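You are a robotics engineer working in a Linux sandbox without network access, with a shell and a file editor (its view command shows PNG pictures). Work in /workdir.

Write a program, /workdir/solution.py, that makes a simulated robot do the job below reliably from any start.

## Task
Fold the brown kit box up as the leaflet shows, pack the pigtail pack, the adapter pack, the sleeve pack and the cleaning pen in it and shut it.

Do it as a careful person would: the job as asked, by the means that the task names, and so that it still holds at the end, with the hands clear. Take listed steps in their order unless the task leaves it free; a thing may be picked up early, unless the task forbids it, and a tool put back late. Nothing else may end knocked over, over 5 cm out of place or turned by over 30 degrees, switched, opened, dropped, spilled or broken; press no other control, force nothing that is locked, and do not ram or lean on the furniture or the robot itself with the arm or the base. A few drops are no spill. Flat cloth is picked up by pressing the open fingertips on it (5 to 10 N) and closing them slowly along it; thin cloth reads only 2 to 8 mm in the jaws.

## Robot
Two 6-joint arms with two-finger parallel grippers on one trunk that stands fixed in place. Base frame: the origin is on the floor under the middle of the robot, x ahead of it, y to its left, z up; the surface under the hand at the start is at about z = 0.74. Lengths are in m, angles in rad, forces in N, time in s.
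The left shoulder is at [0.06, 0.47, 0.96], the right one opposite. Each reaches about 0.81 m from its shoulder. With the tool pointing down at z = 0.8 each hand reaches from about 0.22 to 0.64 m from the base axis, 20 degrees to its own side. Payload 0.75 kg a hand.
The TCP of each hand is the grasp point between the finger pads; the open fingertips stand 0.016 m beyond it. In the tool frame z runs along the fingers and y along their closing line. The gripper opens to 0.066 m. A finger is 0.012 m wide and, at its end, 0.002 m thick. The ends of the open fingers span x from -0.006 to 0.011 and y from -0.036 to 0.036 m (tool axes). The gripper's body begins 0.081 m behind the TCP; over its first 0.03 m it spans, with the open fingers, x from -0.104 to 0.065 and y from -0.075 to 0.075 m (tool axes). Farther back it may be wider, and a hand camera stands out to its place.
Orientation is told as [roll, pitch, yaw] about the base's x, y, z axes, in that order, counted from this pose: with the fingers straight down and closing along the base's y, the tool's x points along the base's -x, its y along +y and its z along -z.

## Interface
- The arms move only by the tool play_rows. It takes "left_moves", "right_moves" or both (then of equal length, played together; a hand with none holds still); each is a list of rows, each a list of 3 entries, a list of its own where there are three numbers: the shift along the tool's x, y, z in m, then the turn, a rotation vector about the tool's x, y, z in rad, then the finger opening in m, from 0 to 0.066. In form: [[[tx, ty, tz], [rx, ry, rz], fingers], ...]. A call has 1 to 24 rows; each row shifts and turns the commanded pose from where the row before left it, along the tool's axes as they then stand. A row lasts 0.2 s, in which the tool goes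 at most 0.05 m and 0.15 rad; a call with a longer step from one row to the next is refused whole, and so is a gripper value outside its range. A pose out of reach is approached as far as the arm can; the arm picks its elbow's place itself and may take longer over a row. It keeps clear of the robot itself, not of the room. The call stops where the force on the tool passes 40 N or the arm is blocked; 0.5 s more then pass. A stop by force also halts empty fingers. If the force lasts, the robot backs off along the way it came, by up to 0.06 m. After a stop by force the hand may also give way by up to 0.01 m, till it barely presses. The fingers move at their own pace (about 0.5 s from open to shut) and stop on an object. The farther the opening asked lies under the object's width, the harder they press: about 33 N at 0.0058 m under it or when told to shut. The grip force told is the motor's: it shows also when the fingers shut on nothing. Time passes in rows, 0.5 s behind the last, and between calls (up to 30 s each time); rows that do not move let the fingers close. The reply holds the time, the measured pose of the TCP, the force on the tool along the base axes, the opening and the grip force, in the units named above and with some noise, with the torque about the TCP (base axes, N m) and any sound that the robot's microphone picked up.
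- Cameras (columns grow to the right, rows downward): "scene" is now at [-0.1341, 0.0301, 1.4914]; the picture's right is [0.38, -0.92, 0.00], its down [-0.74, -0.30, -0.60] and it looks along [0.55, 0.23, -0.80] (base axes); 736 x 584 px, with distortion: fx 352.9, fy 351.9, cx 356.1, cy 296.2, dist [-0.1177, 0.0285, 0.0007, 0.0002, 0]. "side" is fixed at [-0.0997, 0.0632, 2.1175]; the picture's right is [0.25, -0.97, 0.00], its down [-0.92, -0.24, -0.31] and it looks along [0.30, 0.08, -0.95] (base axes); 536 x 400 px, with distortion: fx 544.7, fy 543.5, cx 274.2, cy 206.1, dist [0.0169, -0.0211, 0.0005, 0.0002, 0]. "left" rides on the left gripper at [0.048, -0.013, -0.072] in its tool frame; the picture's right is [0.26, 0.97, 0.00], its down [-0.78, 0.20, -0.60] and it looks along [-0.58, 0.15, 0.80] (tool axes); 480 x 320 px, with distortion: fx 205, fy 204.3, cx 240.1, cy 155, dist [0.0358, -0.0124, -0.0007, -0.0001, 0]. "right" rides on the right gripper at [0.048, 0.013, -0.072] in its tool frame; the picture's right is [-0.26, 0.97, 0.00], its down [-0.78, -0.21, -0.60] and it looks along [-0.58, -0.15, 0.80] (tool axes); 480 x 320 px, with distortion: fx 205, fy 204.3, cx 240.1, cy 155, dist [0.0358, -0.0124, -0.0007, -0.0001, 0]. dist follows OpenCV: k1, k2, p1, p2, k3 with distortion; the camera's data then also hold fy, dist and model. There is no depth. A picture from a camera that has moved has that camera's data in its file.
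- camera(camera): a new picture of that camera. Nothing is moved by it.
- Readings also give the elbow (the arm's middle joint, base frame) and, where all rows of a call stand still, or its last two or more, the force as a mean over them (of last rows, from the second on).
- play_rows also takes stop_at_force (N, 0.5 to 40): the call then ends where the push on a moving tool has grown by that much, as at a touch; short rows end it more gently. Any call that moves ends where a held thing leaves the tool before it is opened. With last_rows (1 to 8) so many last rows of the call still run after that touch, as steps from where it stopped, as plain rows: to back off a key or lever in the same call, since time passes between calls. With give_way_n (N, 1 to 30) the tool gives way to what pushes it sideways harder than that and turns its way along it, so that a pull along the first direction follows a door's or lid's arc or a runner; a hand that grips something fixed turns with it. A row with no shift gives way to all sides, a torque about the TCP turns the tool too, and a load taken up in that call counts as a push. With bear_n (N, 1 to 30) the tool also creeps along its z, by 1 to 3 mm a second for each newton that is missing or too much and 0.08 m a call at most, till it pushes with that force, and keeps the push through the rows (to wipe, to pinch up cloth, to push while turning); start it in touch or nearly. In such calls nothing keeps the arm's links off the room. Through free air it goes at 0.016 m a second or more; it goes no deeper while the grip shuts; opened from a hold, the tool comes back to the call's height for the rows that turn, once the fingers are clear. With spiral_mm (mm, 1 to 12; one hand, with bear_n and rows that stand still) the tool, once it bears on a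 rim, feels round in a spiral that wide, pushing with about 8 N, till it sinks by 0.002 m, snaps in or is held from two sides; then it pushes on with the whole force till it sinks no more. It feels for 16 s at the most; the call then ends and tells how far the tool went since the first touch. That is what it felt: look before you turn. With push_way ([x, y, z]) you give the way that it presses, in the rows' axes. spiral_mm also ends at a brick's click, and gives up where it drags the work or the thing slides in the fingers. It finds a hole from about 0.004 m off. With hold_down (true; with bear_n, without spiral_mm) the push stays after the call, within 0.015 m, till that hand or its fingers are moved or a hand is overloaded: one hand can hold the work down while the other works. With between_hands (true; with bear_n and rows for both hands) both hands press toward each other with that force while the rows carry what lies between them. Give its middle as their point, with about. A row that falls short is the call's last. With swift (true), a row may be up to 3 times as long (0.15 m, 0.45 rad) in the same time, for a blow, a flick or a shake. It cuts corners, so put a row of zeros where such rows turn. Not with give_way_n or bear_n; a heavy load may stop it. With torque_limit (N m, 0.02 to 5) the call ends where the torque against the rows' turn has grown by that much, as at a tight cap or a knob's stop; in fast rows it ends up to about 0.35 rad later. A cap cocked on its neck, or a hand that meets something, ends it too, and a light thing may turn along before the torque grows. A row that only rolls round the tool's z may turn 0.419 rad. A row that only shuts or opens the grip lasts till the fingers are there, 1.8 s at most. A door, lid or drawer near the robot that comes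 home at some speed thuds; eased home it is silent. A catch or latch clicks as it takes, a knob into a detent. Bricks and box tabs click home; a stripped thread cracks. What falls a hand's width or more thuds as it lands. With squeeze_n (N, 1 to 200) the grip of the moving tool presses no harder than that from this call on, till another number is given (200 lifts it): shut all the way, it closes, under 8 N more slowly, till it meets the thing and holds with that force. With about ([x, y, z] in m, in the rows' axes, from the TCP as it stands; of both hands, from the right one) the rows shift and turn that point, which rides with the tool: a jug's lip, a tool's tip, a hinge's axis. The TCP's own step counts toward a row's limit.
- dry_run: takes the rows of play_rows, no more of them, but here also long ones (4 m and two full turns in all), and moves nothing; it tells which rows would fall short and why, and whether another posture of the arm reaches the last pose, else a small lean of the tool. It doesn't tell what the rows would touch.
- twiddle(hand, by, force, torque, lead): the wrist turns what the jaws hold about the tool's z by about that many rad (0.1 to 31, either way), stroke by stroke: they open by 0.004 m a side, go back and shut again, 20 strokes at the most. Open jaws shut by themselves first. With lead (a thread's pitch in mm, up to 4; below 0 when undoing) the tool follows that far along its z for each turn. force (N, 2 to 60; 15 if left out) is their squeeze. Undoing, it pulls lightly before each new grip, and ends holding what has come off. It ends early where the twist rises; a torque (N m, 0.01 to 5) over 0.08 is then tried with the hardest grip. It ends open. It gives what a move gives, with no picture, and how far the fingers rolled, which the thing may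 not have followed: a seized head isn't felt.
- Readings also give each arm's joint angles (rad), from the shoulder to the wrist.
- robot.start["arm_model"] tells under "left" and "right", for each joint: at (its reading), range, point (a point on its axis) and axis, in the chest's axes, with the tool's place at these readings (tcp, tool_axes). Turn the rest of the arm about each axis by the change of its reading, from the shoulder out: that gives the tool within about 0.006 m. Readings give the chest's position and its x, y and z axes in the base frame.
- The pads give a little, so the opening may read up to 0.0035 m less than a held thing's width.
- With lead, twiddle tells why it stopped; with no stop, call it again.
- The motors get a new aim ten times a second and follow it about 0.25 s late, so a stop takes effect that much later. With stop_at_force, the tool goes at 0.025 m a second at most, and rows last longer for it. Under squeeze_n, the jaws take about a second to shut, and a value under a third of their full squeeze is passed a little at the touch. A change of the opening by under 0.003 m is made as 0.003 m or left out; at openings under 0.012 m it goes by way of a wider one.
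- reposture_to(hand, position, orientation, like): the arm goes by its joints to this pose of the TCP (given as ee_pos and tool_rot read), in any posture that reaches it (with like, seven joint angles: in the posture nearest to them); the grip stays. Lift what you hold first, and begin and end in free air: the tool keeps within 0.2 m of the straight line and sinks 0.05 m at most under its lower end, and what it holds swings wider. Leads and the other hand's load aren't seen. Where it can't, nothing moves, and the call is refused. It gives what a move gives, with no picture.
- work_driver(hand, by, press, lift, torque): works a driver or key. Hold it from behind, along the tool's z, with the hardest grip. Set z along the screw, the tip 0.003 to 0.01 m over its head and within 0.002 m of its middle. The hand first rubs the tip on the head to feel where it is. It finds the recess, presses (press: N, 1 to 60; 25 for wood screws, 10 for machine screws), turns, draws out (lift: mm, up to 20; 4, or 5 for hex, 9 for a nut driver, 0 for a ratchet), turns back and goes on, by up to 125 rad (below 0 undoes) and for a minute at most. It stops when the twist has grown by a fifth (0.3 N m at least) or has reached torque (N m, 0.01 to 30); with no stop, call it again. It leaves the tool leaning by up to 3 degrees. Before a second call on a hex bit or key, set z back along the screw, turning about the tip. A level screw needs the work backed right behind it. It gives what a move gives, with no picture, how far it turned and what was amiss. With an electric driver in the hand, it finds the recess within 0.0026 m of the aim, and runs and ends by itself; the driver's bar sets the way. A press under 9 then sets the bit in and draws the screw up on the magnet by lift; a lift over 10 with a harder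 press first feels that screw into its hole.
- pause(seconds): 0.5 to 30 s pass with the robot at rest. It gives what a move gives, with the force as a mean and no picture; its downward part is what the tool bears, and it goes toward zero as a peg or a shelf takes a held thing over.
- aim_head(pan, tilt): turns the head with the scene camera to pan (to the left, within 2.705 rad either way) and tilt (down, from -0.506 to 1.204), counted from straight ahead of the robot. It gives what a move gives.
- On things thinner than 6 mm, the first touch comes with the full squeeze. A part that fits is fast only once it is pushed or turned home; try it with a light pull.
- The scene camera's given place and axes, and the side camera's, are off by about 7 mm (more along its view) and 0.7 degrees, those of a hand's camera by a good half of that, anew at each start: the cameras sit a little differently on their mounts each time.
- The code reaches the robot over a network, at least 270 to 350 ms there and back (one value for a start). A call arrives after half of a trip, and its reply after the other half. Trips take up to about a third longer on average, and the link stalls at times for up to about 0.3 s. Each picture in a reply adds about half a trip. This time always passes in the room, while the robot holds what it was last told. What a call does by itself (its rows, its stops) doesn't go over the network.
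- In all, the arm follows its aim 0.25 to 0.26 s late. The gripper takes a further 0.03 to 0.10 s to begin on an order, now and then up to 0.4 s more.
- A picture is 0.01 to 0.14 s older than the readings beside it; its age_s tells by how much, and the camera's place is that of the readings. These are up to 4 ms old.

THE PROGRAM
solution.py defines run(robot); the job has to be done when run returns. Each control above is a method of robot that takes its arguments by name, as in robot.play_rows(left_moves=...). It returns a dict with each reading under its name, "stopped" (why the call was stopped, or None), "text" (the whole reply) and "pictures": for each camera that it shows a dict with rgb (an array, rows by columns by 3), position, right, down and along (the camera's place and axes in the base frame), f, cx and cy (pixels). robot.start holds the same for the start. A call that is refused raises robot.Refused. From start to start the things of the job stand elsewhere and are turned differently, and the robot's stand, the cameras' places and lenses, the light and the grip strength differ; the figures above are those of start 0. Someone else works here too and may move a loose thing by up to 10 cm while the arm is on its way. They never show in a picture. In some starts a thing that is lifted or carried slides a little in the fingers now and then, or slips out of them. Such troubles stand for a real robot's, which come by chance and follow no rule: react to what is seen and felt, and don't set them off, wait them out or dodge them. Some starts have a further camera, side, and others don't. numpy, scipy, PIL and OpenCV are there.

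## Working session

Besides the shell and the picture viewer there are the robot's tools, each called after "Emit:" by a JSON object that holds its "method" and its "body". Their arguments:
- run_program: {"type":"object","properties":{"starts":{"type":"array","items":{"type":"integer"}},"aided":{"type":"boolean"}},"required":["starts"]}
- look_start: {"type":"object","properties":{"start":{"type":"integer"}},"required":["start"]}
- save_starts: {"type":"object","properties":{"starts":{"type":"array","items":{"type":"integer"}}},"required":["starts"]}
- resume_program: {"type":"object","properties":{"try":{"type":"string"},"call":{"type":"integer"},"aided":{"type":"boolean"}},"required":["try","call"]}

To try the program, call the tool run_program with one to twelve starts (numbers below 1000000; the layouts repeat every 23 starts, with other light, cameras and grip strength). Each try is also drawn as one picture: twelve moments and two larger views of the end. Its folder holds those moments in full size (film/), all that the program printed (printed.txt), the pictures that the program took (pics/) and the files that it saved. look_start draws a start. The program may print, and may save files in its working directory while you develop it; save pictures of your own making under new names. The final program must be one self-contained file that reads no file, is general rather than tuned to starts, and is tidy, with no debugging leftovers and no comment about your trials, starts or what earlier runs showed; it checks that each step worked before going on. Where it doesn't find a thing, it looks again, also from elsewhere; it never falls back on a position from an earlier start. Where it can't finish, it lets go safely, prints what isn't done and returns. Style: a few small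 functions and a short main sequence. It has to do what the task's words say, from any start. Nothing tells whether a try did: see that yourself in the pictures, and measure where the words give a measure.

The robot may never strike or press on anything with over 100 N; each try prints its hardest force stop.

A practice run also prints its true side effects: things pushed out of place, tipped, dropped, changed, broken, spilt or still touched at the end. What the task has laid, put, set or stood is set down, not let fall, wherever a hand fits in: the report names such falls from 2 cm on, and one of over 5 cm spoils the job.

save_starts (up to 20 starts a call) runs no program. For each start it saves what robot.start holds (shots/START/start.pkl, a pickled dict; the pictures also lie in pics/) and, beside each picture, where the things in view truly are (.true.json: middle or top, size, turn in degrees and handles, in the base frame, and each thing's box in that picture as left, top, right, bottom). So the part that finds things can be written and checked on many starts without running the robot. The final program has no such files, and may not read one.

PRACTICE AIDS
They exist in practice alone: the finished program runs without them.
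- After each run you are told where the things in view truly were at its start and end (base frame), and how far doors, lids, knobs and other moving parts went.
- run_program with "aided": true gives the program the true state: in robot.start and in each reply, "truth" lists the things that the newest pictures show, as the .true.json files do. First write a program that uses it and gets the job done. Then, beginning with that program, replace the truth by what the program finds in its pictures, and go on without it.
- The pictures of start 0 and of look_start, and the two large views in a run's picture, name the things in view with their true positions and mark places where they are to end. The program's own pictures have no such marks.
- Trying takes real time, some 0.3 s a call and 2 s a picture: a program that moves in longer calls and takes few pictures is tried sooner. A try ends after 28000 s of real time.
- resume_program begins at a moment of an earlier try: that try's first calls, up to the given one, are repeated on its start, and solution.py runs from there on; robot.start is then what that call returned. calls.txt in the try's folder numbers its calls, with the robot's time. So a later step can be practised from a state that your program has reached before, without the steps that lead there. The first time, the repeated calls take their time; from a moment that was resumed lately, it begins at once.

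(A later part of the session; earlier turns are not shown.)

View /workdir/dev/a.png

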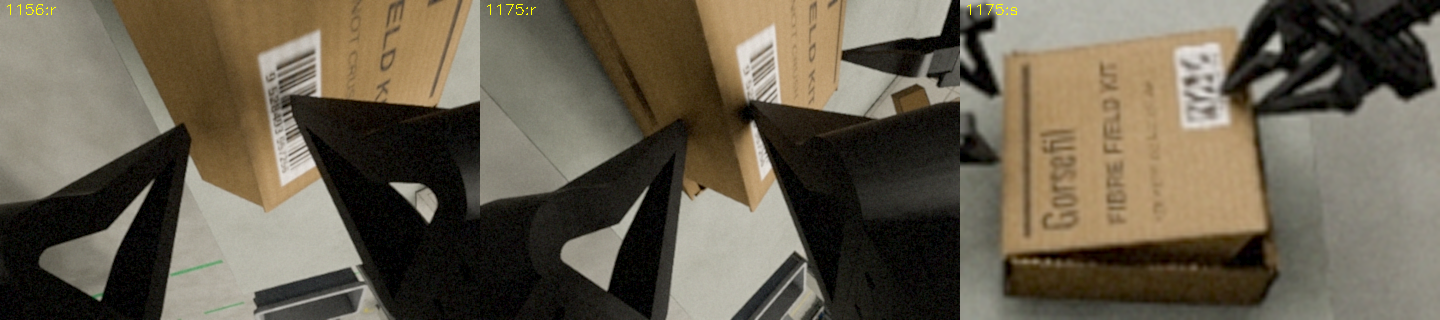

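```bash
cd /workdir; wc -l src/*.py; ls runs | tail -20; cat src/05_debug.py src/10_geom.py src/20_arm.py
```

```text
   54 src/05_debug.py
   97 src/10_geom.py
  254 src/20_arm.py
   53 src/30_view.py
  142 src/40_blank.py
  137 src/45_box.py
   56 src/50_survey.py
  118 src/55_items.py
   53 src/58_room.py
  152 src/59_moves.py
  153 src/60_fold.py
  146 src/65_front.py
  180 src/70_pack.py
  125 src/75_close.py
   40 src/80_main.py
 1760 total
108_start47
109_start47
110_start54
110_start55
110_start57
110_start58
110_start60
110_start62
111_start69
111_start75
111_start76
111_start77
111_start79
111_start82
111_start84
111_start85
111_start86
111_start87
111_start89
111_start91
import pickle, os, time
import numpy as np
np.set_printoptions(suppress=True, linewidth=220, precision=4)
AIDED = [False]; TRUTH = {}
def debug(*a):
    with open('log.txt', 'a') as f: print(*a, file=f)
def plain(o):
    if isinstance(o, (list, tuple)): return [plain(i) for i in o]
    if isinstance(o, dict): return {k: plain(v) for k, v in o.items()}
    if type(o).__name__ == 'View': return dict(view=1, rgb=o.rgb, pose=o.pose, arm=o.arm.name if o.arm else None, q=o.q, f=o.focus[0], fy=o.focus[1], cx=o.centre[0], cy=o.centre[1], dist=o.dist)
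    if type(o).__name__ == 'Arm': return dict(o.__dict__)
    return o
def keep(name, o): pickle.dump(plain(o), open(name + '.pkl', 'wb'))
SHORT = {'left side':'Ls','right side':'Rs','left front ear':'LFe','right front ear':'RFe','left back ear':'LBe','right back ear':'RBe','front wall':'FW','wall top':'WT','inner wall':'IW','back wall':'BW','lid':'Lid','left lid wing':'Lw','right lid wing':'Rw','lid flap':'Fl'}
LAST = {}
def truth_line(truth):
    """the box and the folds that changed since they were last told"""
    out = []
    for t in truth or []:
        n = t['name'].replace('brown kit box', '').strip()
        if n == '': out.insert(0, '[%.3f %.3f %d%s]' % (*t['centre'][:2], t['yaw'], ' tilt %d' % t['tilt'] if t['tilt'] else ''))
        elif n in SHORT and abs(t['now'] - LAST.get(n, 0)) > 2.5: out.append('%s=%.0f' % (SHORT[n], t['now'])); LAST[n] = t['now']
    return ' '.join(out)
def truth_box(rig): return truth_line(rig.seen.get('truth'))
def tips(arm, base): return [(place(np.linalg.inv(base) @ arm.pose, (0, s * arm.width / 2, TIP)) * 1000).round().astype(int) for s in ((-1, 1) if arm.width > .003 else (0,))]
def snap(rig, tag, arm, base=None, cams=('scene',)):
    T = {}
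    if rig.robot.start.get('truth'):
        for c in cams + (arm.name,):
            for t in rig.robot.camera(camera=c).get('truth') or []: T[t['name']] = t
    base = rig.box if base is None else base
    debug('%4.0f' % rig.reply['time_s'], tag, truth_line(list(T.values())), *tips(arm, base), 'F', (base[:3, :3].T @ arm.force).round().astype(int), 'w%.1f' % (arm.width * 1000), (rig.reply['stopped'] or '')[:80], *[l for l in rig.reply['text'].split('\n') if 'sound' in l or 'heard' in l or 'reach' in l])
def things(rig):
    inv = np.linalg.inv(rig.box)
    debug([(t['name'][:3], (1000 * place(inv, t['centre'])).round().tolist(), t['yaw'], t['tilt']) for t in rig.robot.camera(camera='scene').get('truth') or [] if 'box' not in t['name']])
def save_rig(rig, name='rig'):
    pickle.dump(dict(arms=[dict(a.__dict__) for a in rig.arms], rest={k: v for k, v in rig.__dict__.items() if k not in ('robot', 'arms', 'left', 'right', 'seen')}), open(name + '.pkl', 'wb'))
    debug('saved', name, 'at time', getattr(rig, 'reply', {}).get('time_s'))
def load_rig(robot, blob):
    import base64, zlib
    d = min((pickle.loads(zlib.decompress(base64.b64decode(b))) for b in blob.split(',')), key=lambda d: sum(np.abs(np.array(robot.start[a['name'] + '_joint angles'])[JOINTS] - a['q']).sum() for a in d['arms']))
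    rig = Rig.__new__(Rig); rig.robot = robot; rig.folds = {}; rig.__dict__.update(d['rest'])
    rig.arms = [Arm.__new__(Arm) for _ in range(2)]
    for a, s in zip(rig.arms, d['arms']): a.lead = np.zeros(6); a.bias = np.zeros(6); a.__dict__.update(s)
    rig.left, rig.right = rig.arms
    return rig
def log(rig, rows, options):
    if rig.reply['stopped'] or 'reach' in rig.reply['text']: debug('   STOP', rig.reply['time_s'], rig.reply['stopped'], *[l for l in rig.reply['text'].split('\n') if 'reach' in l])
    with open('moves.pkl', 'ab') as f:
        pickle.dump(dict(box=rig.box, t=rig.reply['time_s'], stopped=rig.reply['stopped'], text=rig.reply['text'], options=options, n={k: len(v) for k, v in rows.items()}, arms={a.name: dict(q=a.q, bias=a.bias, aim=a.aim, slack=a.slack, push=a.push, command=a.command, force=a.force, pose=a.pose, bend=a.bend, grip=a.grip, width=a.width) for a in rig.arms}, rest=dict(box=rig.box, folds=rig.folds, items=rig.items, packed=rig.packed)), f)
def log_look(rig, reply, view):
    rig.seen = reply
    with open('looks.pkl', 'ab') as f:
        pickle.dump(dict(t=getattr(rig, 'reply', {}).get('time_s'), key=int(view.rgb.sum()), box=rig.box, folds=dict(rig.folds), truth=reply.get('truth'), arm=view.arm.name if view.arm else None, pose=view.pose, leaflet=rig.leaflet), f)
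import re
from contextlib import suppress
from functools import partial
from itertools import product
from typing import NamedTuple

import cv2
import numpy as np
from scipy.ndimage import map_coordinates
from scipy.optimize import least_squares
from scipy.spatial.transform import Rotation

TABLE = 0.74
CARD = 0.003
OPEN = 0.066
TIP = 0.017  # from the TCP to the fingertips
X, Y, Z = np.eye(3)


class Failed(Exception):
    """A step that did not work."""


def require(condition, fault):
    if not condition:
        raise Failed(fault)


# ---------------------------------------------------------------- geometry

def turn(vector):
    return cv2.Rodrigues(np.asarray(vector, float))[0]


def turn_of(rotation):
    return Rotation.from_matrix(rotation).as_rotvec()


def frame(rotation=np.eye(3), position=(0, 0, 0)):
    pose = np.eye(4)
    pose[:3, :3], pose[:3, 3] = rotation, position
    return pose


def nudge(six):
    """The pose of a rotation vector and a shift."""
    return frame(turn(six[:3]), six[3:])


def between(a, b):
    """Rotation vector and shift from pose a to pose b, in the axes of a."""
    step = np.linalg.solve(a, b)
    return np.r_[turn_of(step[:3, :3]), step[:3, 3]]


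def hinge(axis, point, angle):
    rotation = turn(np.asarray(axis) * angle)
    return frame(rotation, point - rotation @ point)


def on_table(x, y, yaw):
    return frame(turn(Z * yaw), (x, y, TABLE))


def yaw_of(pose):
    return np.arctan2(pose[1, 0], pose[0, 0])


def place(pose, points):
    return np.asarray(points) @ pose[:3, :3].T + pose[:3, 3]


def unit(v):
    return v / (np.linalg.norm(v, axis=-1, keepdims=True) + 1e-12)


def cos(degrees):
    return np.cos(np.radians(degrees))


def sin(degrees):
    return np.sin(np.radians(degrees))


def heading(degrees):
    return np.array([cos(degrees), sin(degrees), 0])


def tool(spin=0, lean=0, toward=0):
    """Fingers down, spun about the vertical, then leant so that they point toward a bearing (degrees)."""
    leaning = turn(np.cross(heading(toward), Z) * np.radians(lean))
    return leaning @ turn(Z * np.radians(spin)) @ np.diag([-1.0, 1, -1])


def tip_at(point, rotation, side=0.0):
    """The tool pose that puts the fingertips (or a point aside of them along tool y) at a point."""
    return frame(rotation, np.asarray(point) - rotation @ (0, side, TIP))


# ---------------------------------------------------------------- arms

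JOINTS = [0, 1, 3, 4, 5, 6]
SLACK = np.array([2.9, 11.3, 7.3, 2.5, 3.5, 2]) * 1e-3  # how far each joint trails its command
STIFFNESS = np.array([43, 265, 227, 78, 37, 10.4])  # N m per rad
FIRM = 12  # beyond this downward push, in N, a change of the push takes up no more slack
PLATFORM = (0.175, 0.85)  # the x and z within which the robot's own platform lies


def hand_points(poses, grip):
    """The outermost points of the fingers and the gripper's body at tool poses."""
    hand = np.array([(x, s * y, z) for s in (-1, 1) for x, y, z in (
        (0, grip / 2 + 0.002, TIP), (0, grip / 2 + 0.031, -0.033), (0.03, grip / 2 + 0.037, -0.06), (-0.03, grip / 2 + 0.037, -0.06),
        (0, 0.08, -0.08), (0.065, 0.03, -0.08), (-0.104, 0.03, -0.08))])
    return hand @ np.swapaxes(poses[..., :3, :3], -1, -2) + poses[..., None, :3, 3]


def stop_row(reply):
    """How many rows of a stopped call were played to their end."""
    found = re.search(r"row (\d+)", reply["stopped"])
    return int(found.group(1)) - 1 if found else 0


class Mark(NamedTuple):
    """A true tool pose, the force that the fingertips are to put on things there, and the opening."""
    pose: np.ndarray
    push: np.ndarray = np.zeros(3)
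    grip: float = None

    def toward(self, other, part):
        step = between(self.pose, other.pose)
        grip = None if other.grip is None else self.grip + (other.grip - self.grip) * part
        return Mark(self.pose @ nudge(step * part), self.push + (other.push - self.push) * part, grip)


class Arm:
    """One arm's kinematics, with the errors of its readings and what it was last told."""

    def __init__(self, name, reading):
        model = reading["arm_model"][name]
        chest = np.array(reading["chest position"])
        self.name = name
        self.axes = unit(np.array(model["axis"])[JOINTS])
        self.points = np.array(model["point"])[JOINTS] + chest
        self.rest = np.array(model["at"])[JOINTS]
        self.limits = np.array(model["range"])[JOINTS]
        self.home = frame(turn(turn_of(np.transpose(model["tool_axes"]))), model["tcp"] + chest)
        self.offset, self.bias = np.zeros((2, 6))
        self.grip = OPEN
        self.read(reading)
        self.mount = np.linalg.solve(self.read_pose, camera_pose(reading["pictures"][name]))
        self.restart()

    def chain(self, q):
        """The tool's pose, the joints' axes and a point on each."""
        pose, axes, points = np.eye(4), [], []
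        for axis, point, angle in zip(self.axes, self.points, q - self.rest):
            axes.append(pose[:3, :3] @ axis)
            points.append(place(pose, point))
            pose = pose @ hinge(axis, point, angle)
        return pose @ self.home, np.array(axes), np.array(points)

    def solve(self, pose, q):
        """The joint angles near q for a tool pose, or None."""
        for _ in range(40):
            now, axes, points = self.chain(q)
            miss = np.r_[turn_of(pose[:3, :3] @ now[:3, :3].T), pose[:3, 3] - now[:3, 3]]
            if np.abs(miss).max() < 2e-5:
                return q
            jac = np.c_[axes, np.cross(axes, now[:3, 3] - points)].T
            step = np.linalg.solve(jac.T @ jac + 1e-6 * np.eye(6), jac.T @ miss)
            q = q + step * min(1, 0.4 / np.abs(step).max())
        return None

    def read(self, reading):
        rotation = Rotation.from_euler("xyz", reading[self.name + "_tool_rot"]).as_matrix()
        self.read_pose = frame(rotation @ tool(), reading[self.name + "_ee_pos"])
        self.q = np.array(reading[self.name + "_joint angles"])[JOINTS]
        finer = self.solve(self.read_pose, self.q)
        if finer is not None and np.abs(finer - self.q).max() < 0.02:
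            self.q = finer
        self.force = np.array(reading[self.name + "_force"])
        self.width, self.grip_force = reading[self.name + "_grip_width"], reading[self.name + "_grip_force"]

    def restart(self):
        """The commanded pose is the measured one: at the start and after a stop."""
        self.slack, self.bend, self.lead = np.zeros((3, 6))
        self.push = np.zeros(3)
        self.catch_up()

    def catch_up(self):
        """Reckon the commanded pose from the measured one."""
        self.command, self.aim = self.chain(self.q + self.lead)[0], self.q

    def learn(self):
        """At rest in free air, what the joints fall short by tells how much more to lead them."""
        self.bias = self.bias + 0.3 * np.clip(self.aim - self.q, -0.025, 0.025)

    @property
    def pose(self):
        """Where the tool truly is."""
        return self.chain(self.q + self.offset)[0]

    @property
    def goal(self):
        """Where the tool is meant to be."""
        return self.chain(self.aim + self.offset)[0]

    def within_limits(self, q):
        return q is not None and np.all(np.abs(q - self.offset - self.limits.mean(1)) < np.ptp(self.limits, axis=1) / 2 - 0.04)

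    def posture(self, pose):
        """The true joint angles for a tool pose with the wrist unflipped, or None."""
        for spin in (0, 2, -2):
            q = self.solve(pose, np.r_[self.rest[:3], 0, 1.2, spin])
            if q is not None:
                q[5] = (q[5] + np.pi) % (2 * np.pi) - np.pi
                if self.within_limits(q) and q[4] > 0.15:
                    return q
        return None

    def plan(self, marks, step):
        """Joint readings, pushes and openings, row by row, on straight lines through marks."""
        last, q, path = Mark(self.goal, self.push, self.grip), self.aim + self.offset, []
        for mark in marks:
            mark = mark if isinstance(mark, Mark) else Mark(mark)
            mark = mark._replace(grip=last.grip if mark.grip is None else mark.grip)
            leg = self.straight(q, last, mark, step) or [(joints, mark.push, mark.grip) for joints in self.swing(q, mark.pose)]
            last, q = mark, leg[-1][0]
            path += [(joints - self.offset, push, grip) for joints, push, grip in leg]
        return path

    def straight(self, q, start, end, step):
        """The rows from one mark to the next, or None where the joints can't follow or the turn is wide."""
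        turning, shift = np.linalg.norm(between(start.pose, end.pose).reshape(2, 3), axis=1)
        count, leg = 1 + int(max(shift / step, turning / min(0.12, 16 * step), np.linalg.norm(end.push - start.push) / 3.1)), []
        for part in np.arange(1, count + 1) / count:
            now = start.toward(end, part)
            q = self.solve(now.pose, q)
            if turning > 1.5 or not self.within_limits(q):
                return None
            leg.append((q, now.push, now.grip))
        return leg

    def swing(self, q, pose):
        """Rows for a wide turn in free air: it goes by the joints, so that the wrist turns the right way round, and arches a little."""
        def arched(part):
            joints = q + part * (end - q)
            over = self.chain(joints)[0]
            over[2, 3] = max(over[2, 3], np.interp(part, (0, 1), heights) + 0.025 * np.sin(np.pi * part))
            higher = self.solve(over, joints)
            return higher if self.within_limits(higher) else joints

        end = self.posture(pose)
        heights = [self.chain(q)[0][2, 3], pose[2, 3]]
        if end is None or min(heights) < TABLE + 0.075:
            raise Failed(f"the {self.name} hand does not reach {pose[:3, 3].round(3)}")
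        poses = [self.chain(arched(part))[0] for part in np.linspace(0, 1, 9)]
        steps = np.array([between(a, b) for a, b in zip(poses, poses[1:])])
        count = 1 + int(8 * np.linalg.norm(steps.reshape(-1, 2, 3) / [[0.13], [0.038]], axis=2).max())
        return [arched(part) for part in np.arange(1, count + 1) / count]

    def row(self, q, push, grip):
        """The row that takes the joints to q, led by their slack, by the shoulder's sag and by what a push bends them."""
        pose, axes, points = self.chain(q)
        levers = np.cross(axes, place(pose, Z * TIP) - points)
        bend = levers @ push / STIFFNESS
        self.slack = np.clip(self.slack + (q - self.aim + (bend - self.bend) * (push[2] > -FIRM)) / 0.003, -1, 1)
        self.bend, self.push, self.grip = bend, push, grip
        self.lead = bend + self.slack * SLACK + self.bias
        reach = np.linalg.norm(place(pose, Z * -0.1)[:2] - points[1, :2])
        self.lead[1] += (reach - 0.37) * (0.03 * self.slack[1] - 0.047) - 0.003
        command = self.chain(q + self.lead)[0]
        nearest = min((x for x, _, z in hand_points(command, grip) if z < PLATFORM[1]), default=1)
        command[0, 3] += max(0, min(PLATFORM[0] + 0.005 - nearest, pose[0, 3] - command[0, 3] + 0.01))
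        step = between(self.command, command)
        step *= min(1, 0.049 / (np.linalg.norm(step[3:]) + 1e-9), 0.149 / (np.linalg.norm(step[:3]) + 1e-9))
        self.command, self.aim = self.command @ nudge(step), q
        return [step[3:].tolist(), step[:3].tolist(), float(self.grip)]


class Rig:
    """The robot: its two arms, its cameras and what is known of the box."""

    def __init__(self, robot):
        self.robot = robot
        self.left, self.right = self.arms = [Arm(name, robot.start) for name in ("left", "right")]
        self.head_error = np.eye(4)
        self.box, self.folds = on_table(0.35, 0.15, 0), {}
        self.leaflet, self.items, self.packed = None, {}, set()
        self.heard = ""

    def note(self, reply):
        self.reply = reply
        self.heard += reply["text"]
        for arm in self.arms:
            arm.read(reply)
        return reply

    def move(self, paths, step=0.035, wait=0, **options):
        """Take each arm through its poses. Tells whether the way was gone without a stop."""
        plans = {arm: arm.plan(marks, step) for arm, marks in paths.items()}
        count = max(map(len, plans.values())) + wait
        for first in range(0, count, 24):
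            rows = {arm.name + "_moves": [arm.row(*plan[min(k, len(plan) - 1)]) for k in range(first, min(first + 24, count))]
                    for arm, plan in plans.items()}
            reply = self.note(self.robot.play_rows(**rows, **options))
            log(self, rows, options)
            if reply["stopped"]:
                return self.resume({arm: plan[min(first + stop_row(reply), len(plan) - 1):] for arm, plan in plans.items()}, step, wait)
            if "out of reach" in reply["text"]:
                self.regain(plans)
                self.reply = reply
                return False
        return True

    def resume(self, rest, step, wait):
        """A stop slackens both arms, so a hand that held presses again. If it was a press that grew too hard, the move goes on more lightly."""
        reply = self.reply
        eased = [arm for arm in self.arms if arm.name + " hand" in reply["stopped"] and arm.push[2] < -FIRM]
        holding = {arm: [(arm.aim, arm.push, arm.grip)] for arm in self.arms if arm not in rest and arm.push.any()}
        for arm in self.arms:
            arm.restart()
        holding, rest = ({arm: [Mark(arm.chain(q + arm.offset)[0], push * (0.85 if arm in eased else 1), grip) for q, push, grip in plan]
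                          for arm, plan in plans.items()} for plans in (holding, rest))
        if holding:
            self.move(holding, 0.004)
        self.reply = reply
        return bool(eased) and self.move(rest, 1.5 * step, wait)

    def regain(self, moved):
        """After a row that fell short, only free air tells where the command is."""
        for arm in moved:
            arm.catch_up()
        if any(arm.push.any() for arm in moved):
            self.move({arm: [arm.goal, frame(position=0.05 * Z) @ arm.goal] for arm in moved}, 0.01, wait=2)
            self.regain(moved)

    def go(self, arm, *poses, grip=None, step=0.035, wait=0):
        """Move one arm through free air."""
        arm.grip = arm.grip if grip is None else grip
        if not self.move({arm: poses}, step, wait):
            raise Failed(f"the {arm.name} hand was stopped on its way: {self.reply['stopped']}")

    def look(self, arm=None):
        """A picture from a hand, or from the head."""
        name = arm.name if arm else "scene"
        reply = self.robot.camera(camera=name)
        picture = reply["pictures"][name]
        view = View(picture, arm.pose @ arm.mount if arm else camera_pose(picture) @ self.head_error, arm)
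        log_look(self, reply, view)
        return view
```

```bash
cd /workdir; cat src/59_moves.py src/60_fold.py src/65_front.py
```

```text
# ---------------------------------------------------------------- moves about the box (lengths in mm, angles in degrees)

def spot(base, point, rotation, side=0.0):
    """The tool pose with the fingertips, or a point aside of them, at a point of a frame."""
    return base @ tip_at(np.divide(point, 1000), rotation, side / 1000)


def pushing(pose, base, force, grip=None):
    return Mark(pose, base[:3, :3] @ force, grip)


def raised(pose, height):
    """The pose straight above, with the fingertips at least so high over the table."""
    return frame(pose[:3, :3], pose[:3, 3] + Z * max(0, TABLE + height / 1000 - place(pose, Z * TIP)[2]))


def work(rig, arm, marks, step, **options):
    """Take one hand through marks, by so many mm a row."""
    if not rig.move({arm: marks}, step / 1000, **options):
        raise Failed(f"the {arm.name} hand was stopped: {rig.reply['stopped']}")


def set_grip(rig, arm, opening, squeeze=200):
    arm.grip = min(opening / 1000, OPEN)
    rig.move({arm: [Mark(arm.goal, arm.push)]}, wait=2 if squeeze == 200 else 4, squeeze_n=squeeze)


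def let_go(rig, arm):
    """Ease off what a hand presses on."""
    if arm.push.any():
        work(rig, arm, [arm.goal, frame(position=0.01 * Z) @ arm.goal], 5)


def hop(rig, arm, pose, grip, height=85):
    """Go up, over and down to a pose."""
    let_go(rig, arm)
    rig.go(arm, raised(arm.goal, height))
    rig.go(arm, raised(pose, height), grip=grip)
    work(rig, arm, [pose], 16)
    arm.learn()


def backed(pose, distance):
    return pose @ frame(position=-distance * Z)


def release(rig, arm, grip):
    """Open the fingers and draw them back."""
    set_grip(rig, arm, 1000 * grip)
    let_go(rig, arm)
    rig.go(arm, backed(arm.goal, 0.025), raised(backed(arm.goal, 0.025), 90), step=0.02)


def aside(rig, arm):
    """Take a hand out of the way."""
    let_go(rig, arm)
    if np.linalg.norm(between(arm.goal, parked(arm))) > 0.05:
        rig.go(arm, raised(arm.goal, 110), parked(arm))


def withdraw(rig):
    """Let go and take both hands away, last the one that holds the box down."""
    for arm in sorted(rig.arms, key=lambda arm: -arm.push[2]):
        with suppress(Failed, rig.robot.Refused):
            if arm.goal[2, 3] < TABLE + 0.12:
                release(rig, arm, arm.width + 0.02 * (arm.width > 0.001))
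        with suppress(Failed, rig.robot.Refused):
            aside(rig, arm)


def other(rig, arm):
    return rig.left if arm is rig.right else rig.right


class Hold(NamedTuple):
    """Where and how a hand presses the box on the table with shut fingertips."""
    hand: str
    point: tuple
    rotation: np.ndarray
    force: float = 20

    def on(self, rig):
        return getattr(rig, self.hand), spot(np.eye(4), self.point, self.rotation), 0

    def pose(self, rig, box):
        """The tool's pose for a pose of the box, in another attitude where the hand has no room."""
        tip = place(box, np.divide(self.point, 1000))
        rotation = reaching(rig, getattr(rig, self.hand), [tip], box[:3, :3] @ self.rotation)
        if rotation is None:
            raise Failed(f"the {self.hand} hand does not reach the box")
        return tip_at(tip, rotation)


def press(rig, arm, pose, force):
    """Press down at a pose; the second half of the force is set by what the first half reads."""
    work(rig, arm, [Mark(pose, arm.push), Mark(pose, -force / 2 * Z)], 4, wait=1)
    more = np.clip(force + 4 - arm.force[2], -4, force / 2 + 2)
    work(rig, arm, [Mark(pose, arm.push - more * Z)], 4)
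    debug('   pressed', arm.name, force, round(more, 1), arm.force)


def hold(rig, how):
    """Press on the box, after a last look from just above whether it is still there."""
    arm = getattr(rig, how.hand)
    for _ in range(3):
        hop(rig, arm, frame(position=0.014 * Z) @ how.pose(rig, rig.box), 0, max(85, how.point[2] + 50))
        if locate(rig) < 0.015:
            return press(rig, arm, spot(rig.box, how.point, rig.box[:3, :3].T @ arm.goal[:3, :3]), how.force)
    raise Failed("the box does not stay in its place")


def brace(rig, arm, base, force=7):
    """Let a hand that presses on the card lean against a push that will come toward a crease."""
    work(rig, arm, [Mark(arm.goal, arm.push[2] * Z + force * base[:3, 0])], 4, wait=1)
    work(rig, arm, [Mark(arm.goal, arm.push + np.clip(0.7 * (arm.force[2] - 24), -4, 6) * Z)], 4)


def slide(rig, holds, target):
    """Draw the box to a pose with the hands that press on it, each led by the table's friction."""
    way, paths = between(rig.box, target), {}
    parts = np.linspace(0, 1, 2 + int((np.linalg.norm(way[3:]) + 0.25 * abs(way[2])) / 0.008))
    for how in holds:
        arm = getattr(rig, how.hand)
        tips = np.array([place(rig.box @ nudge(way * part) @ np.linalg.solve(rig.box, arm.goal), Z * TIP) for part in parts])
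        turning = between(arm.goal, how.pose(rig, target))[:3]
        poses = [tip_at(tip, arm.goal[:3, :3] @ turn(turning * part)) for tip, part in zip(tips, parts)]
        leads = 0.3 * unit(np.gradient(tips, axis=0))
        paths[arm] = [Mark(pose, how.force * lead + arm.push[2] * Z) for pose, lead in zip(poses, leads)] + [Mark(poses[-1], arm.push[2] * Z)]
    rig.move(paths, 0.012)
    rig.box = target


def bring(rig, target, holder, helper=None):
    """Slide the box to a pose and keep hold of it there. It takes a second hand to turn it."""
    arm = getattr(rig, holder.hand)
    for _ in range(4):
        if not arm.push.any() or np.linalg.norm(1000 * place(np.linalg.solve(rig.box, arm.pose), Z * TIP) - holder.point) > 12:
            hold(rig, holder)
        way = between(rig.box, target)
        if helper and abs(way[2]) > np.radians(4):
            hold(rig, helper)
            slide(rig, [holder, helper], target)
            aside(rig, other(rig, arm))
        elif np.linalg.norm(way[3:]) > 0.006:
            slide(rig, [holder], frame(rig.box[:3, :3], target[:3, 3]))
        else:
            return
        locate(rig)
    if np.linalg.norm(between(rig.box, target)[3:]) > 0.02:
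        raise Failed("the box could not be slid")


# ---------------------------------------------------------------- folding a panel that lies flat

def crease_frame(box, name, along=0):
    """The frame on the table under a flat panel's hinge, with x across the panel."""
    _, point, bearing, _ = PANELS[name]
    return box @ frame(turn(Z * np.radians(bearing)), np.r_[point, 0] / 1000) @ frame(position=Y * along / 1000)


def sprung_back(angle):
    """The angle that a crease keeps after it was bent to an angle."""
    return 0.57 * (angle - 11)


def finger(base, attitude, x, z, lean=5, push=(0, 0, 0), grip=56, outer=1):
    """The mark for the outer (or the inner) fingertip at a point of a crease's frame, leant from an attitude toward the hinge."""
    rotation = turn(Y * np.radians(lean)) @ attitude
    return pushing(spot(base, (x, 0, z), rotation, outer * grip / 2 * np.sign(rotation[0, 1])), base, push, grip / 1000)


def stroke(rig, arm, base, attitude, lean, width, angle, force, push):
    """Bear on a panel's edge with one finger and carry it up without a halt. Tells whether the finger still feels it."""
    mark, outside = partial(finger, base, attitude, lean=lean), arm.goal
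    seat = [mark(width, -0.5, push=(-part * force, 0, -3)) for part in (0, 1)]
    work(rig, arm, [Mark(frame(position=-0.0125 * Z) @ outside, -3 * Z), *seat], 4, wait=1)
    shift = np.clip(1000 * (place(arm.pose, Z * TIP) - place(arm.goal, Z * TIP)) @ base[:3, 0] + 1.5, -10, 0)
    snap(rig, 'seated gf %.1f shift %.1f' % (arm.grip_force, shift), arm, base, ())
    arc = np.linspace(0, angle, angle // 4)[1:]
    work(rig, arm, [mark(width * cos(a) + shift, width * sin(a), push=(-np.interp(a, (22, 36), (force, push)), 0, 0)) for a in arc], 8)
    kept = arm.grip_force > 0.6
    snap(rig, 'lifted gf %.1f' % arm.grip_force, arm, base, ())
    work(rig, arm, [mark(width * cos(angle) + shift, width * sin(angle)), frame(position=Z * (width * sin(angle) - 12) / 1000) @ outside, outside], 10)
    return kept


def lift(rig, arm, name, width, attitude, along=0, angle=44, lean=5, clear=9, push=6):
    """Lift a panel's edge so that its crease sets a little; the other hand holds the box down."""
    brace(rig, other(rig, arm), crease_frame(rig.box, name))
    for force in (9.2, 11, 12, 12, 14, 14):
        locate(rig)
        base = crease_frame(rig.box, name, along)
        hop(rig, arm, finger(base, attitude, width + clear, 12, lean).pose, 0.056)
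        if stroke(rig, arm, base, attitude, lean, width, angle, force, push):
            return snap(rig, 'set', arm, base)
    raise Failed(f"the {name} could not be lifted")


def push_over(rig, arm, base, width, attitude, angle, leans):
    """Get a finger under a lifted panel and push it round its hinge. Tells whether the finger felt it when about upright."""
    mark = partial(finger, base, attitude)

    def under(a, force=3):
        radius = width - min(0.3 * a, 11)
        x, z = radius * cos(a) + 1.5 * sin(a), 1.5 + radius * sin(a) - 1.5 * cos(a)
        push = -force * sin(a) - np.interp(a, (30, 60), (6, 0)) * (force > 0), 0, force * cos(a) * (a > 10)
        return mark(x, max(z, 3), np.interp(a, (0, angle), leans), push)

    angles = np.linspace(0, angle, angle // 8)
    arc, upright = [under(a) for a in angles], np.sum(angles + leans[1] < 125)
    work(rig, arm, [mark(width + 10, 3, leans[0]), mark(width, 2, leans[0], (0, 0, -2))] + arc[:upright], 8, wait=1)
    felt = arm.grip_force > 0.35
    snap(rig, 'upright gf %.1f' % arm.grip_force, arm, base, ())
    if felt:
        work(rig, arm, arc[upright:] + [under(angle, 9)] * (angle > 160), 8, wait=1)
    snap(rig, 'folded gf %.1f' % arm.grip_force, arm, base)
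    start = angle if felt else angles[upright - 1]
    work(rig, arm, [under(a, 0) for a in np.linspace(start, 0.5 * angle, 6)] + [mark(width * cos(0.5 * angle) + 22, width - 8, leans[0])], 12)
    return felt


def fold(rig, name, width, spin, angle, along=(0, 0), roll=0, leans=(8, 8)):
    """Lift a flat panel with the left hand at one place along its crease, and push it over at another."""
    def pushed():
        return push_over(rig, rig.left, crease_frame(rig.box, name, along[1]), width, tool(spin, roll, -spin), angle, leans)

    ajar = name in rig.folds
    if ajar:
        hop(rig, rig.left, finger(crease_frame(rig.box, name, along[1]), tool(spin), width + 10, 12).pose, 0.056)
    if not (ajar and pushed()):
        lift(rig, rig.left, name, width, tool(spin), along[0])
        rig.folds[name] = 20
        require(pushed(), f"the {name} slipped off the finger")
    rig.folds[name] = sprung_back(angle)
    aside(rig, rig.left)
    snap(rig, name, rig.left)


# ---------------------------------------------------------------- sides and ears

FRONT_END = Hold("right", (0, -178, 6), tool(-10, 38, 80), 16)
FLOOR_FRONT = Hold("right", (0, -72, 6), tool(-10, 38, 80))
BACK_WALL = Hold("left", (70, 120, 6), tool(0, 20, -90), 14)
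LID = Hold("left", (0, 230, 6), tool(0, 25, -90), 14)


def side_station(rig, end):
    s = ENDS[end]
    edge = finger(crease_frame(np.eye(4), end + " side", 20 * s), tool(90 * s), 61, 0).pose
    return station(rig, 0.372 - 0.027 * s, 0.195, (rig.left, edge, 0.056), FLOOR_FRONT.on(rig))


def place_blank(rig):
    bring(rig, side_station(rig, "far"), FRONT_END, BACK_WALL)


def raise_side(rig, end):
    s = ENDS[end]
    bring(rig, side_station(rig, end), FLOOR_FRONT, LID)
    fold(rig, end + " side", 53.2, 90 * s, 132, (-20 * s, 20 * s))


def fold_ear(rig, arm, sx, sy, angle):
    """Sweep an ear round with one finger, then squeeze it toward its side so that it stays in."""
    def behind(a, upright, gap, grip):
        up, inward = np.array([sx * cos(upright), 0, sin(upright)]), np.array([-sx * sin(upright), 0, cos(upright)])
        way, back = cos(a) * sy * Y + sin(a) * inward, sin(a) * sy * Y - cos(a) * inward
        point = np.array([sx * 91.5, sy * 88.2, 1.5]) + 26 * up + 35 * way + gap * back
        return Mark(spot(rig.box, point, tool(sx * sy * min(a * 2 / 3, 90)), sy * grip / 2), grip=grip / 1000)

    hop(rig, arm, behind(0, 72, 33, 66).pose, OPEN)
    stages = np.array([(0, 72, 16, 66), (90, 72, 9, 62), (135, 78, 4, 40), (150, 86, 3, 26), (168, 90, 2, 13)])
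    sweep = [behind(a, *(np.interp(a, stages[:, 0], s) for s in stages.T[1:])) for a in np.linspace(0, angle, angle // 11)]
    rig.move({arm: sweep}, 0.009, wait=1)
    snap(rig, 'ear', arm)
    work(rig, arm, [sweep[-3], raised(sweep[-3].pose, 70)], 8)


def ear_shows(rig, view, name):
    """Whether an ear's top edge draws a line over the floor, as it does once the ear is folded in."""
    edge = np.array([(143, y, 1.5) for y in range(105, 128, 2)]) * (*np.sign(PANELS[name][1]), 1) / 1000
    light, contrasts = np.log(view.colour.sum(2) + 30), []
    for angle in range(50, 106, 3):
        pixels = view.project(place(panel_poses(rig.box, {**rig.folds, name: angle})[name], edge))
        across = np.arange(-2, 2.1, 0.5)[:, None] * unit(pixels[-1] - pixels[0])[::-1] * (1, -1)
        contrasts.append(np.median(np.ptp(sample(light, pixels[:, None] + across), axis=1)))
    debug('   ear', name, round(max(contrasts), 2))
    return max(contrasts) > 0.35


def fold_ears(rig):
    reach = [(rig.left, spot(np.eye(4), (x, -90, 20), tool()), OPEN) for x in (-131, 131)]
    bring(rig, station(rig, 0.36, 0.195, FRONT_END.on(rig), *reach), FRONT_END, LID)
    ears = {f"{end} {part} ear": angle for part, angle in (("front", 122), ("back", 170)) for end in ENDS}
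    for name, angle in ears.items():
        locate(rig)
        fold_ear(rig, rig.left, *np.sign(PANELS[name][1]), angle)
        rig.folds[name] = sprung_back(angle)
    withdraw(rig)
    snap(rig, 'ears', rig.left)
    locate(rig)
    view = rig.look()
    require(all(ear_shows(rig, view, name) for name in ears), "an ear is not folded in")


# ---------------------------------------------------------------- the front wall

FLOOR = Hold("left", (0, 10, 6), tool(0, 30, -90))
TRAY = {"near side": 90, "far side": 90, "near front ear": 90, "far front ear": 90, "front wall": 90, "wall top": 90, "inner wall": 90}


def lift_inner_wall(rig):
    """Lift the inner wall till it stays ajar; the three panels in a row give way, so it takes a firm push."""
    for push in (7, 10, 12):
        lift(rig, rig.right, "wall top", 57, tool(90), angle=48, push=push)
        rig.go(rig.right, finger(crease_frame(rig.box, "wall top"), tool(90), 80, 25, 52))
        locate(rig, {"wall top": 10}, {"wall top": 35})
        if rig.folds["wall top"] > 7:
            return
    raise Failed("the inner wall does not stay lifted")


def bend_root(rig):
    """Reach under the lifted inner wall and push its root over."""
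    right = rig.right
    mark = partial(finger, crease_frame(rig.box, "wall top", -15), tool(90), lean=52)

    def at_root(a, force):
        radius = np.interp(a, (30, 115), (18, 23))
        return mark(radius * cos(a), radius * sin(a), push=(-force * sin(a), 0, force * cos(a)))

    work(rig, right, [mark(66, 4), mark(40, 4), mark(22, 7)], 8)
    snap(rig, 'under gf %.1f' % right.grip_force, right, mark.args[0])
    work(rig, right, [at_root(a, 9) for a in range(30, 101, 10)], 4, wait=1)
    snap(rig, 'root gf %.1f' % right.grip_force, right, mark.args[0])
    work(rig, right, [at_root(100, 0), mark(15, 22), mark(60, 25)], 8)


def crease_wall_top(rig):
    """Lift the inner wall and push it over close to its root, so that the narrow wall top takes the fold."""
    left, right = rig.arms
    hold(rig, FLOOR)
    lift_inner_wall(rig)
    let_go(rig, left)
    rig.go(left, spot(rig.box, (20, -126, 16), tool(0, 42, -90)))
    press(rig, left, spot(rig.box, (20, -126, 5), tool(0, 42, -90)), 20)
    bend_root(rig)
    aside(rig, right)
    snap(rig, 'creased', left)
    locate(rig, *({"wall top": angle} for angle in (10, 35, 60)))
    require(rig.folds["wall top"] > 45, "the wall top is not creased")


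def pin(rig, x=1.5, z=47, grip=13, push=(0, 0, 0)):
    """The mark for the right hand with one finger outside the upright front wall and the other over its top."""
    return finger(crease_frame(rig.box, "front wall", -15), tool(90), x, z, 58, push, grip)


def front_angle(rig):
    """Look how far the front wall stands up."""
    locate(rig, *({"front wall": angle} for angle in (0, 22, 48)))
    return rig.folds["front wall"]


def raise_front(rig):
    """Push the front wall upright, open the fingers over its top and pin that in their V."""
    right = rig.right

    def mark(x, z, a=0):
        return finger(crease_frame(rig.box, "front wall", -15), tool(90), x, z, 50 + a / 11, (-a / 20, 0, 0), max(0, a - 56))

    if front_angle(rig) < 8:
        lift(rig, right, "front wall", 56, tool(90), -15, lean=30, clear=36)
    hop(rig, right, mark(95, 12).pose, 0, 100)
    require(front_angle(rig) >= 8, "the front wall does not stay lifted")
    arc = [mark(44 * cos(a) + 1.5 * sin(a), 1.5 + 44 * sin(a) - 1.5 * cos(a), a) for a in range(10, 91, 10)]
    work(rig, right, [mark(64, 4)] + arc, 8, wait=1)
    snap(rig, 'raised', right)
    work(rig, right, [pin(rig, 1.5, 46, 22, (-3, 0, 0)), pin(rig, push=(-2, 0, -9))], 5, wait=1)
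    snap(rig, 'pinned gf %.1f' % right.grip_force, right)
    require(right.width < 0.02 and right.grip_force > 1.5, "the front wall is not pinned")


def pinch_side(rig, end):
    """Stand a side upright between the fingers, so that its ear drops behind the front wall."""
    left = rig.left
    hop(rig, left, spot(rig.box, (ENDS[end] * 91.5, 30, 22), tool(90, 15, -90)), OPEN)
    work(rig, left, [Mark(left.goal, grip=0)], 4, wait=3)
    require(0.001 < left.width < 0.006, f"the {end} side is not between the fingers")
    set_grip(rig, left, 30)
    snap(rig, 'side', rig.right)


def roll_in(rig):
    """Roll the inner wall over the ears with one finger."""
    base = crease_frame(rig.box, "front wall", 45)

    def on_inner_wall(b, grip, force=3.5, gap=0):
        r = np.interp(b, (0, 60), (40, 44))
        x, z = -6.9 - r * cos(b) - (1.5 + gap) * sin(b), 54.5 - r * sin(b) + (1.5 + gap) * cos(b)
        return finger(base, tool(90), x, z, np.interp(b, (0, 60), (-30, -22)), (force * sin(b), 0, -force * cos(b) - 1), grip, -1)

    hop(rig, rig.left, on_inner_wall(0, 58, 0, 20).pose, 0.058, 100)
    work(rig, rig.left, [on_inner_wall(b, 58) for b in (0, 15, 30, 45)] + [on_inner_wall(64, 44)], 6)
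    snap(rig, '64', rig.left, base)


def squeeze_wall(rig):
    """Squeeze the double wall shut; where its tabs stick on the floor, lifting it a little frees them."""
    left, pose = rig.left, rig.left.pose
    for up in (-2, 4, 8):
        work(rig, left, [Mark(pose, up * Z, 0.01)], 3, wait=3)
        debug('   squeezed', up, left.width, left.grip_force)
        if left.width < 0.02:
            break
    work(rig, left, [Mark(pose, -3 * Z)], 3)
    require(left.width < 0.02, "the inner wall does not go in")
    work(rig, left, [Mark(left.pose, -4 * Z, left.width)], 3, wait=1)
    rig.box = rig.box @ frame(position=Y * (place(np.linalg.solve(rig.box, left.pose), Z * TIP)[1] + 0.0905))
    snap(rig, 'eased gf %.1f' % left.grip_force, left)


def click_in(rig):
    """Hold the double wall shut with the left hand and press its top with the right, till the tabs click into the floor."""
    right = rig.right
    for force in (20, 24, 24):
        work(rig, right, [pin(rig), pin(rig, 7, 50, 26)], 5)
        squeeze_wall(rig)
        work(rig, right, [pin(rig, grip=20, push=(-3, 0, 0)), pin(rig, push=(-3, 0, -force))], 5, wait=2)
        snap(rig, 'pressed', right)
        if "click" in rig.heard:
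            return
    raise Failed("the tabs did not click into the floor")


def lock_front(rig):
    """Raise the front wall, roll the inner wall in and press its tabs into the floor."""
    hold(rig, FLOOR)
    raise_front(rig)
    for end in ENDS:
        pinch_side(rig, end)
    roll_in(rig)
    click_in(rig)
    withdraw(rig)
    snap(rig, 'rolled', rig.left)
    rig.folds.update(TRAY)
    locate(rig, {"front wall": 90}, {"front wall": 50})
    require(rig.folds["front wall"] > 75, "the front wall does not stay up")
    rig.folds.update(TRAY)
```

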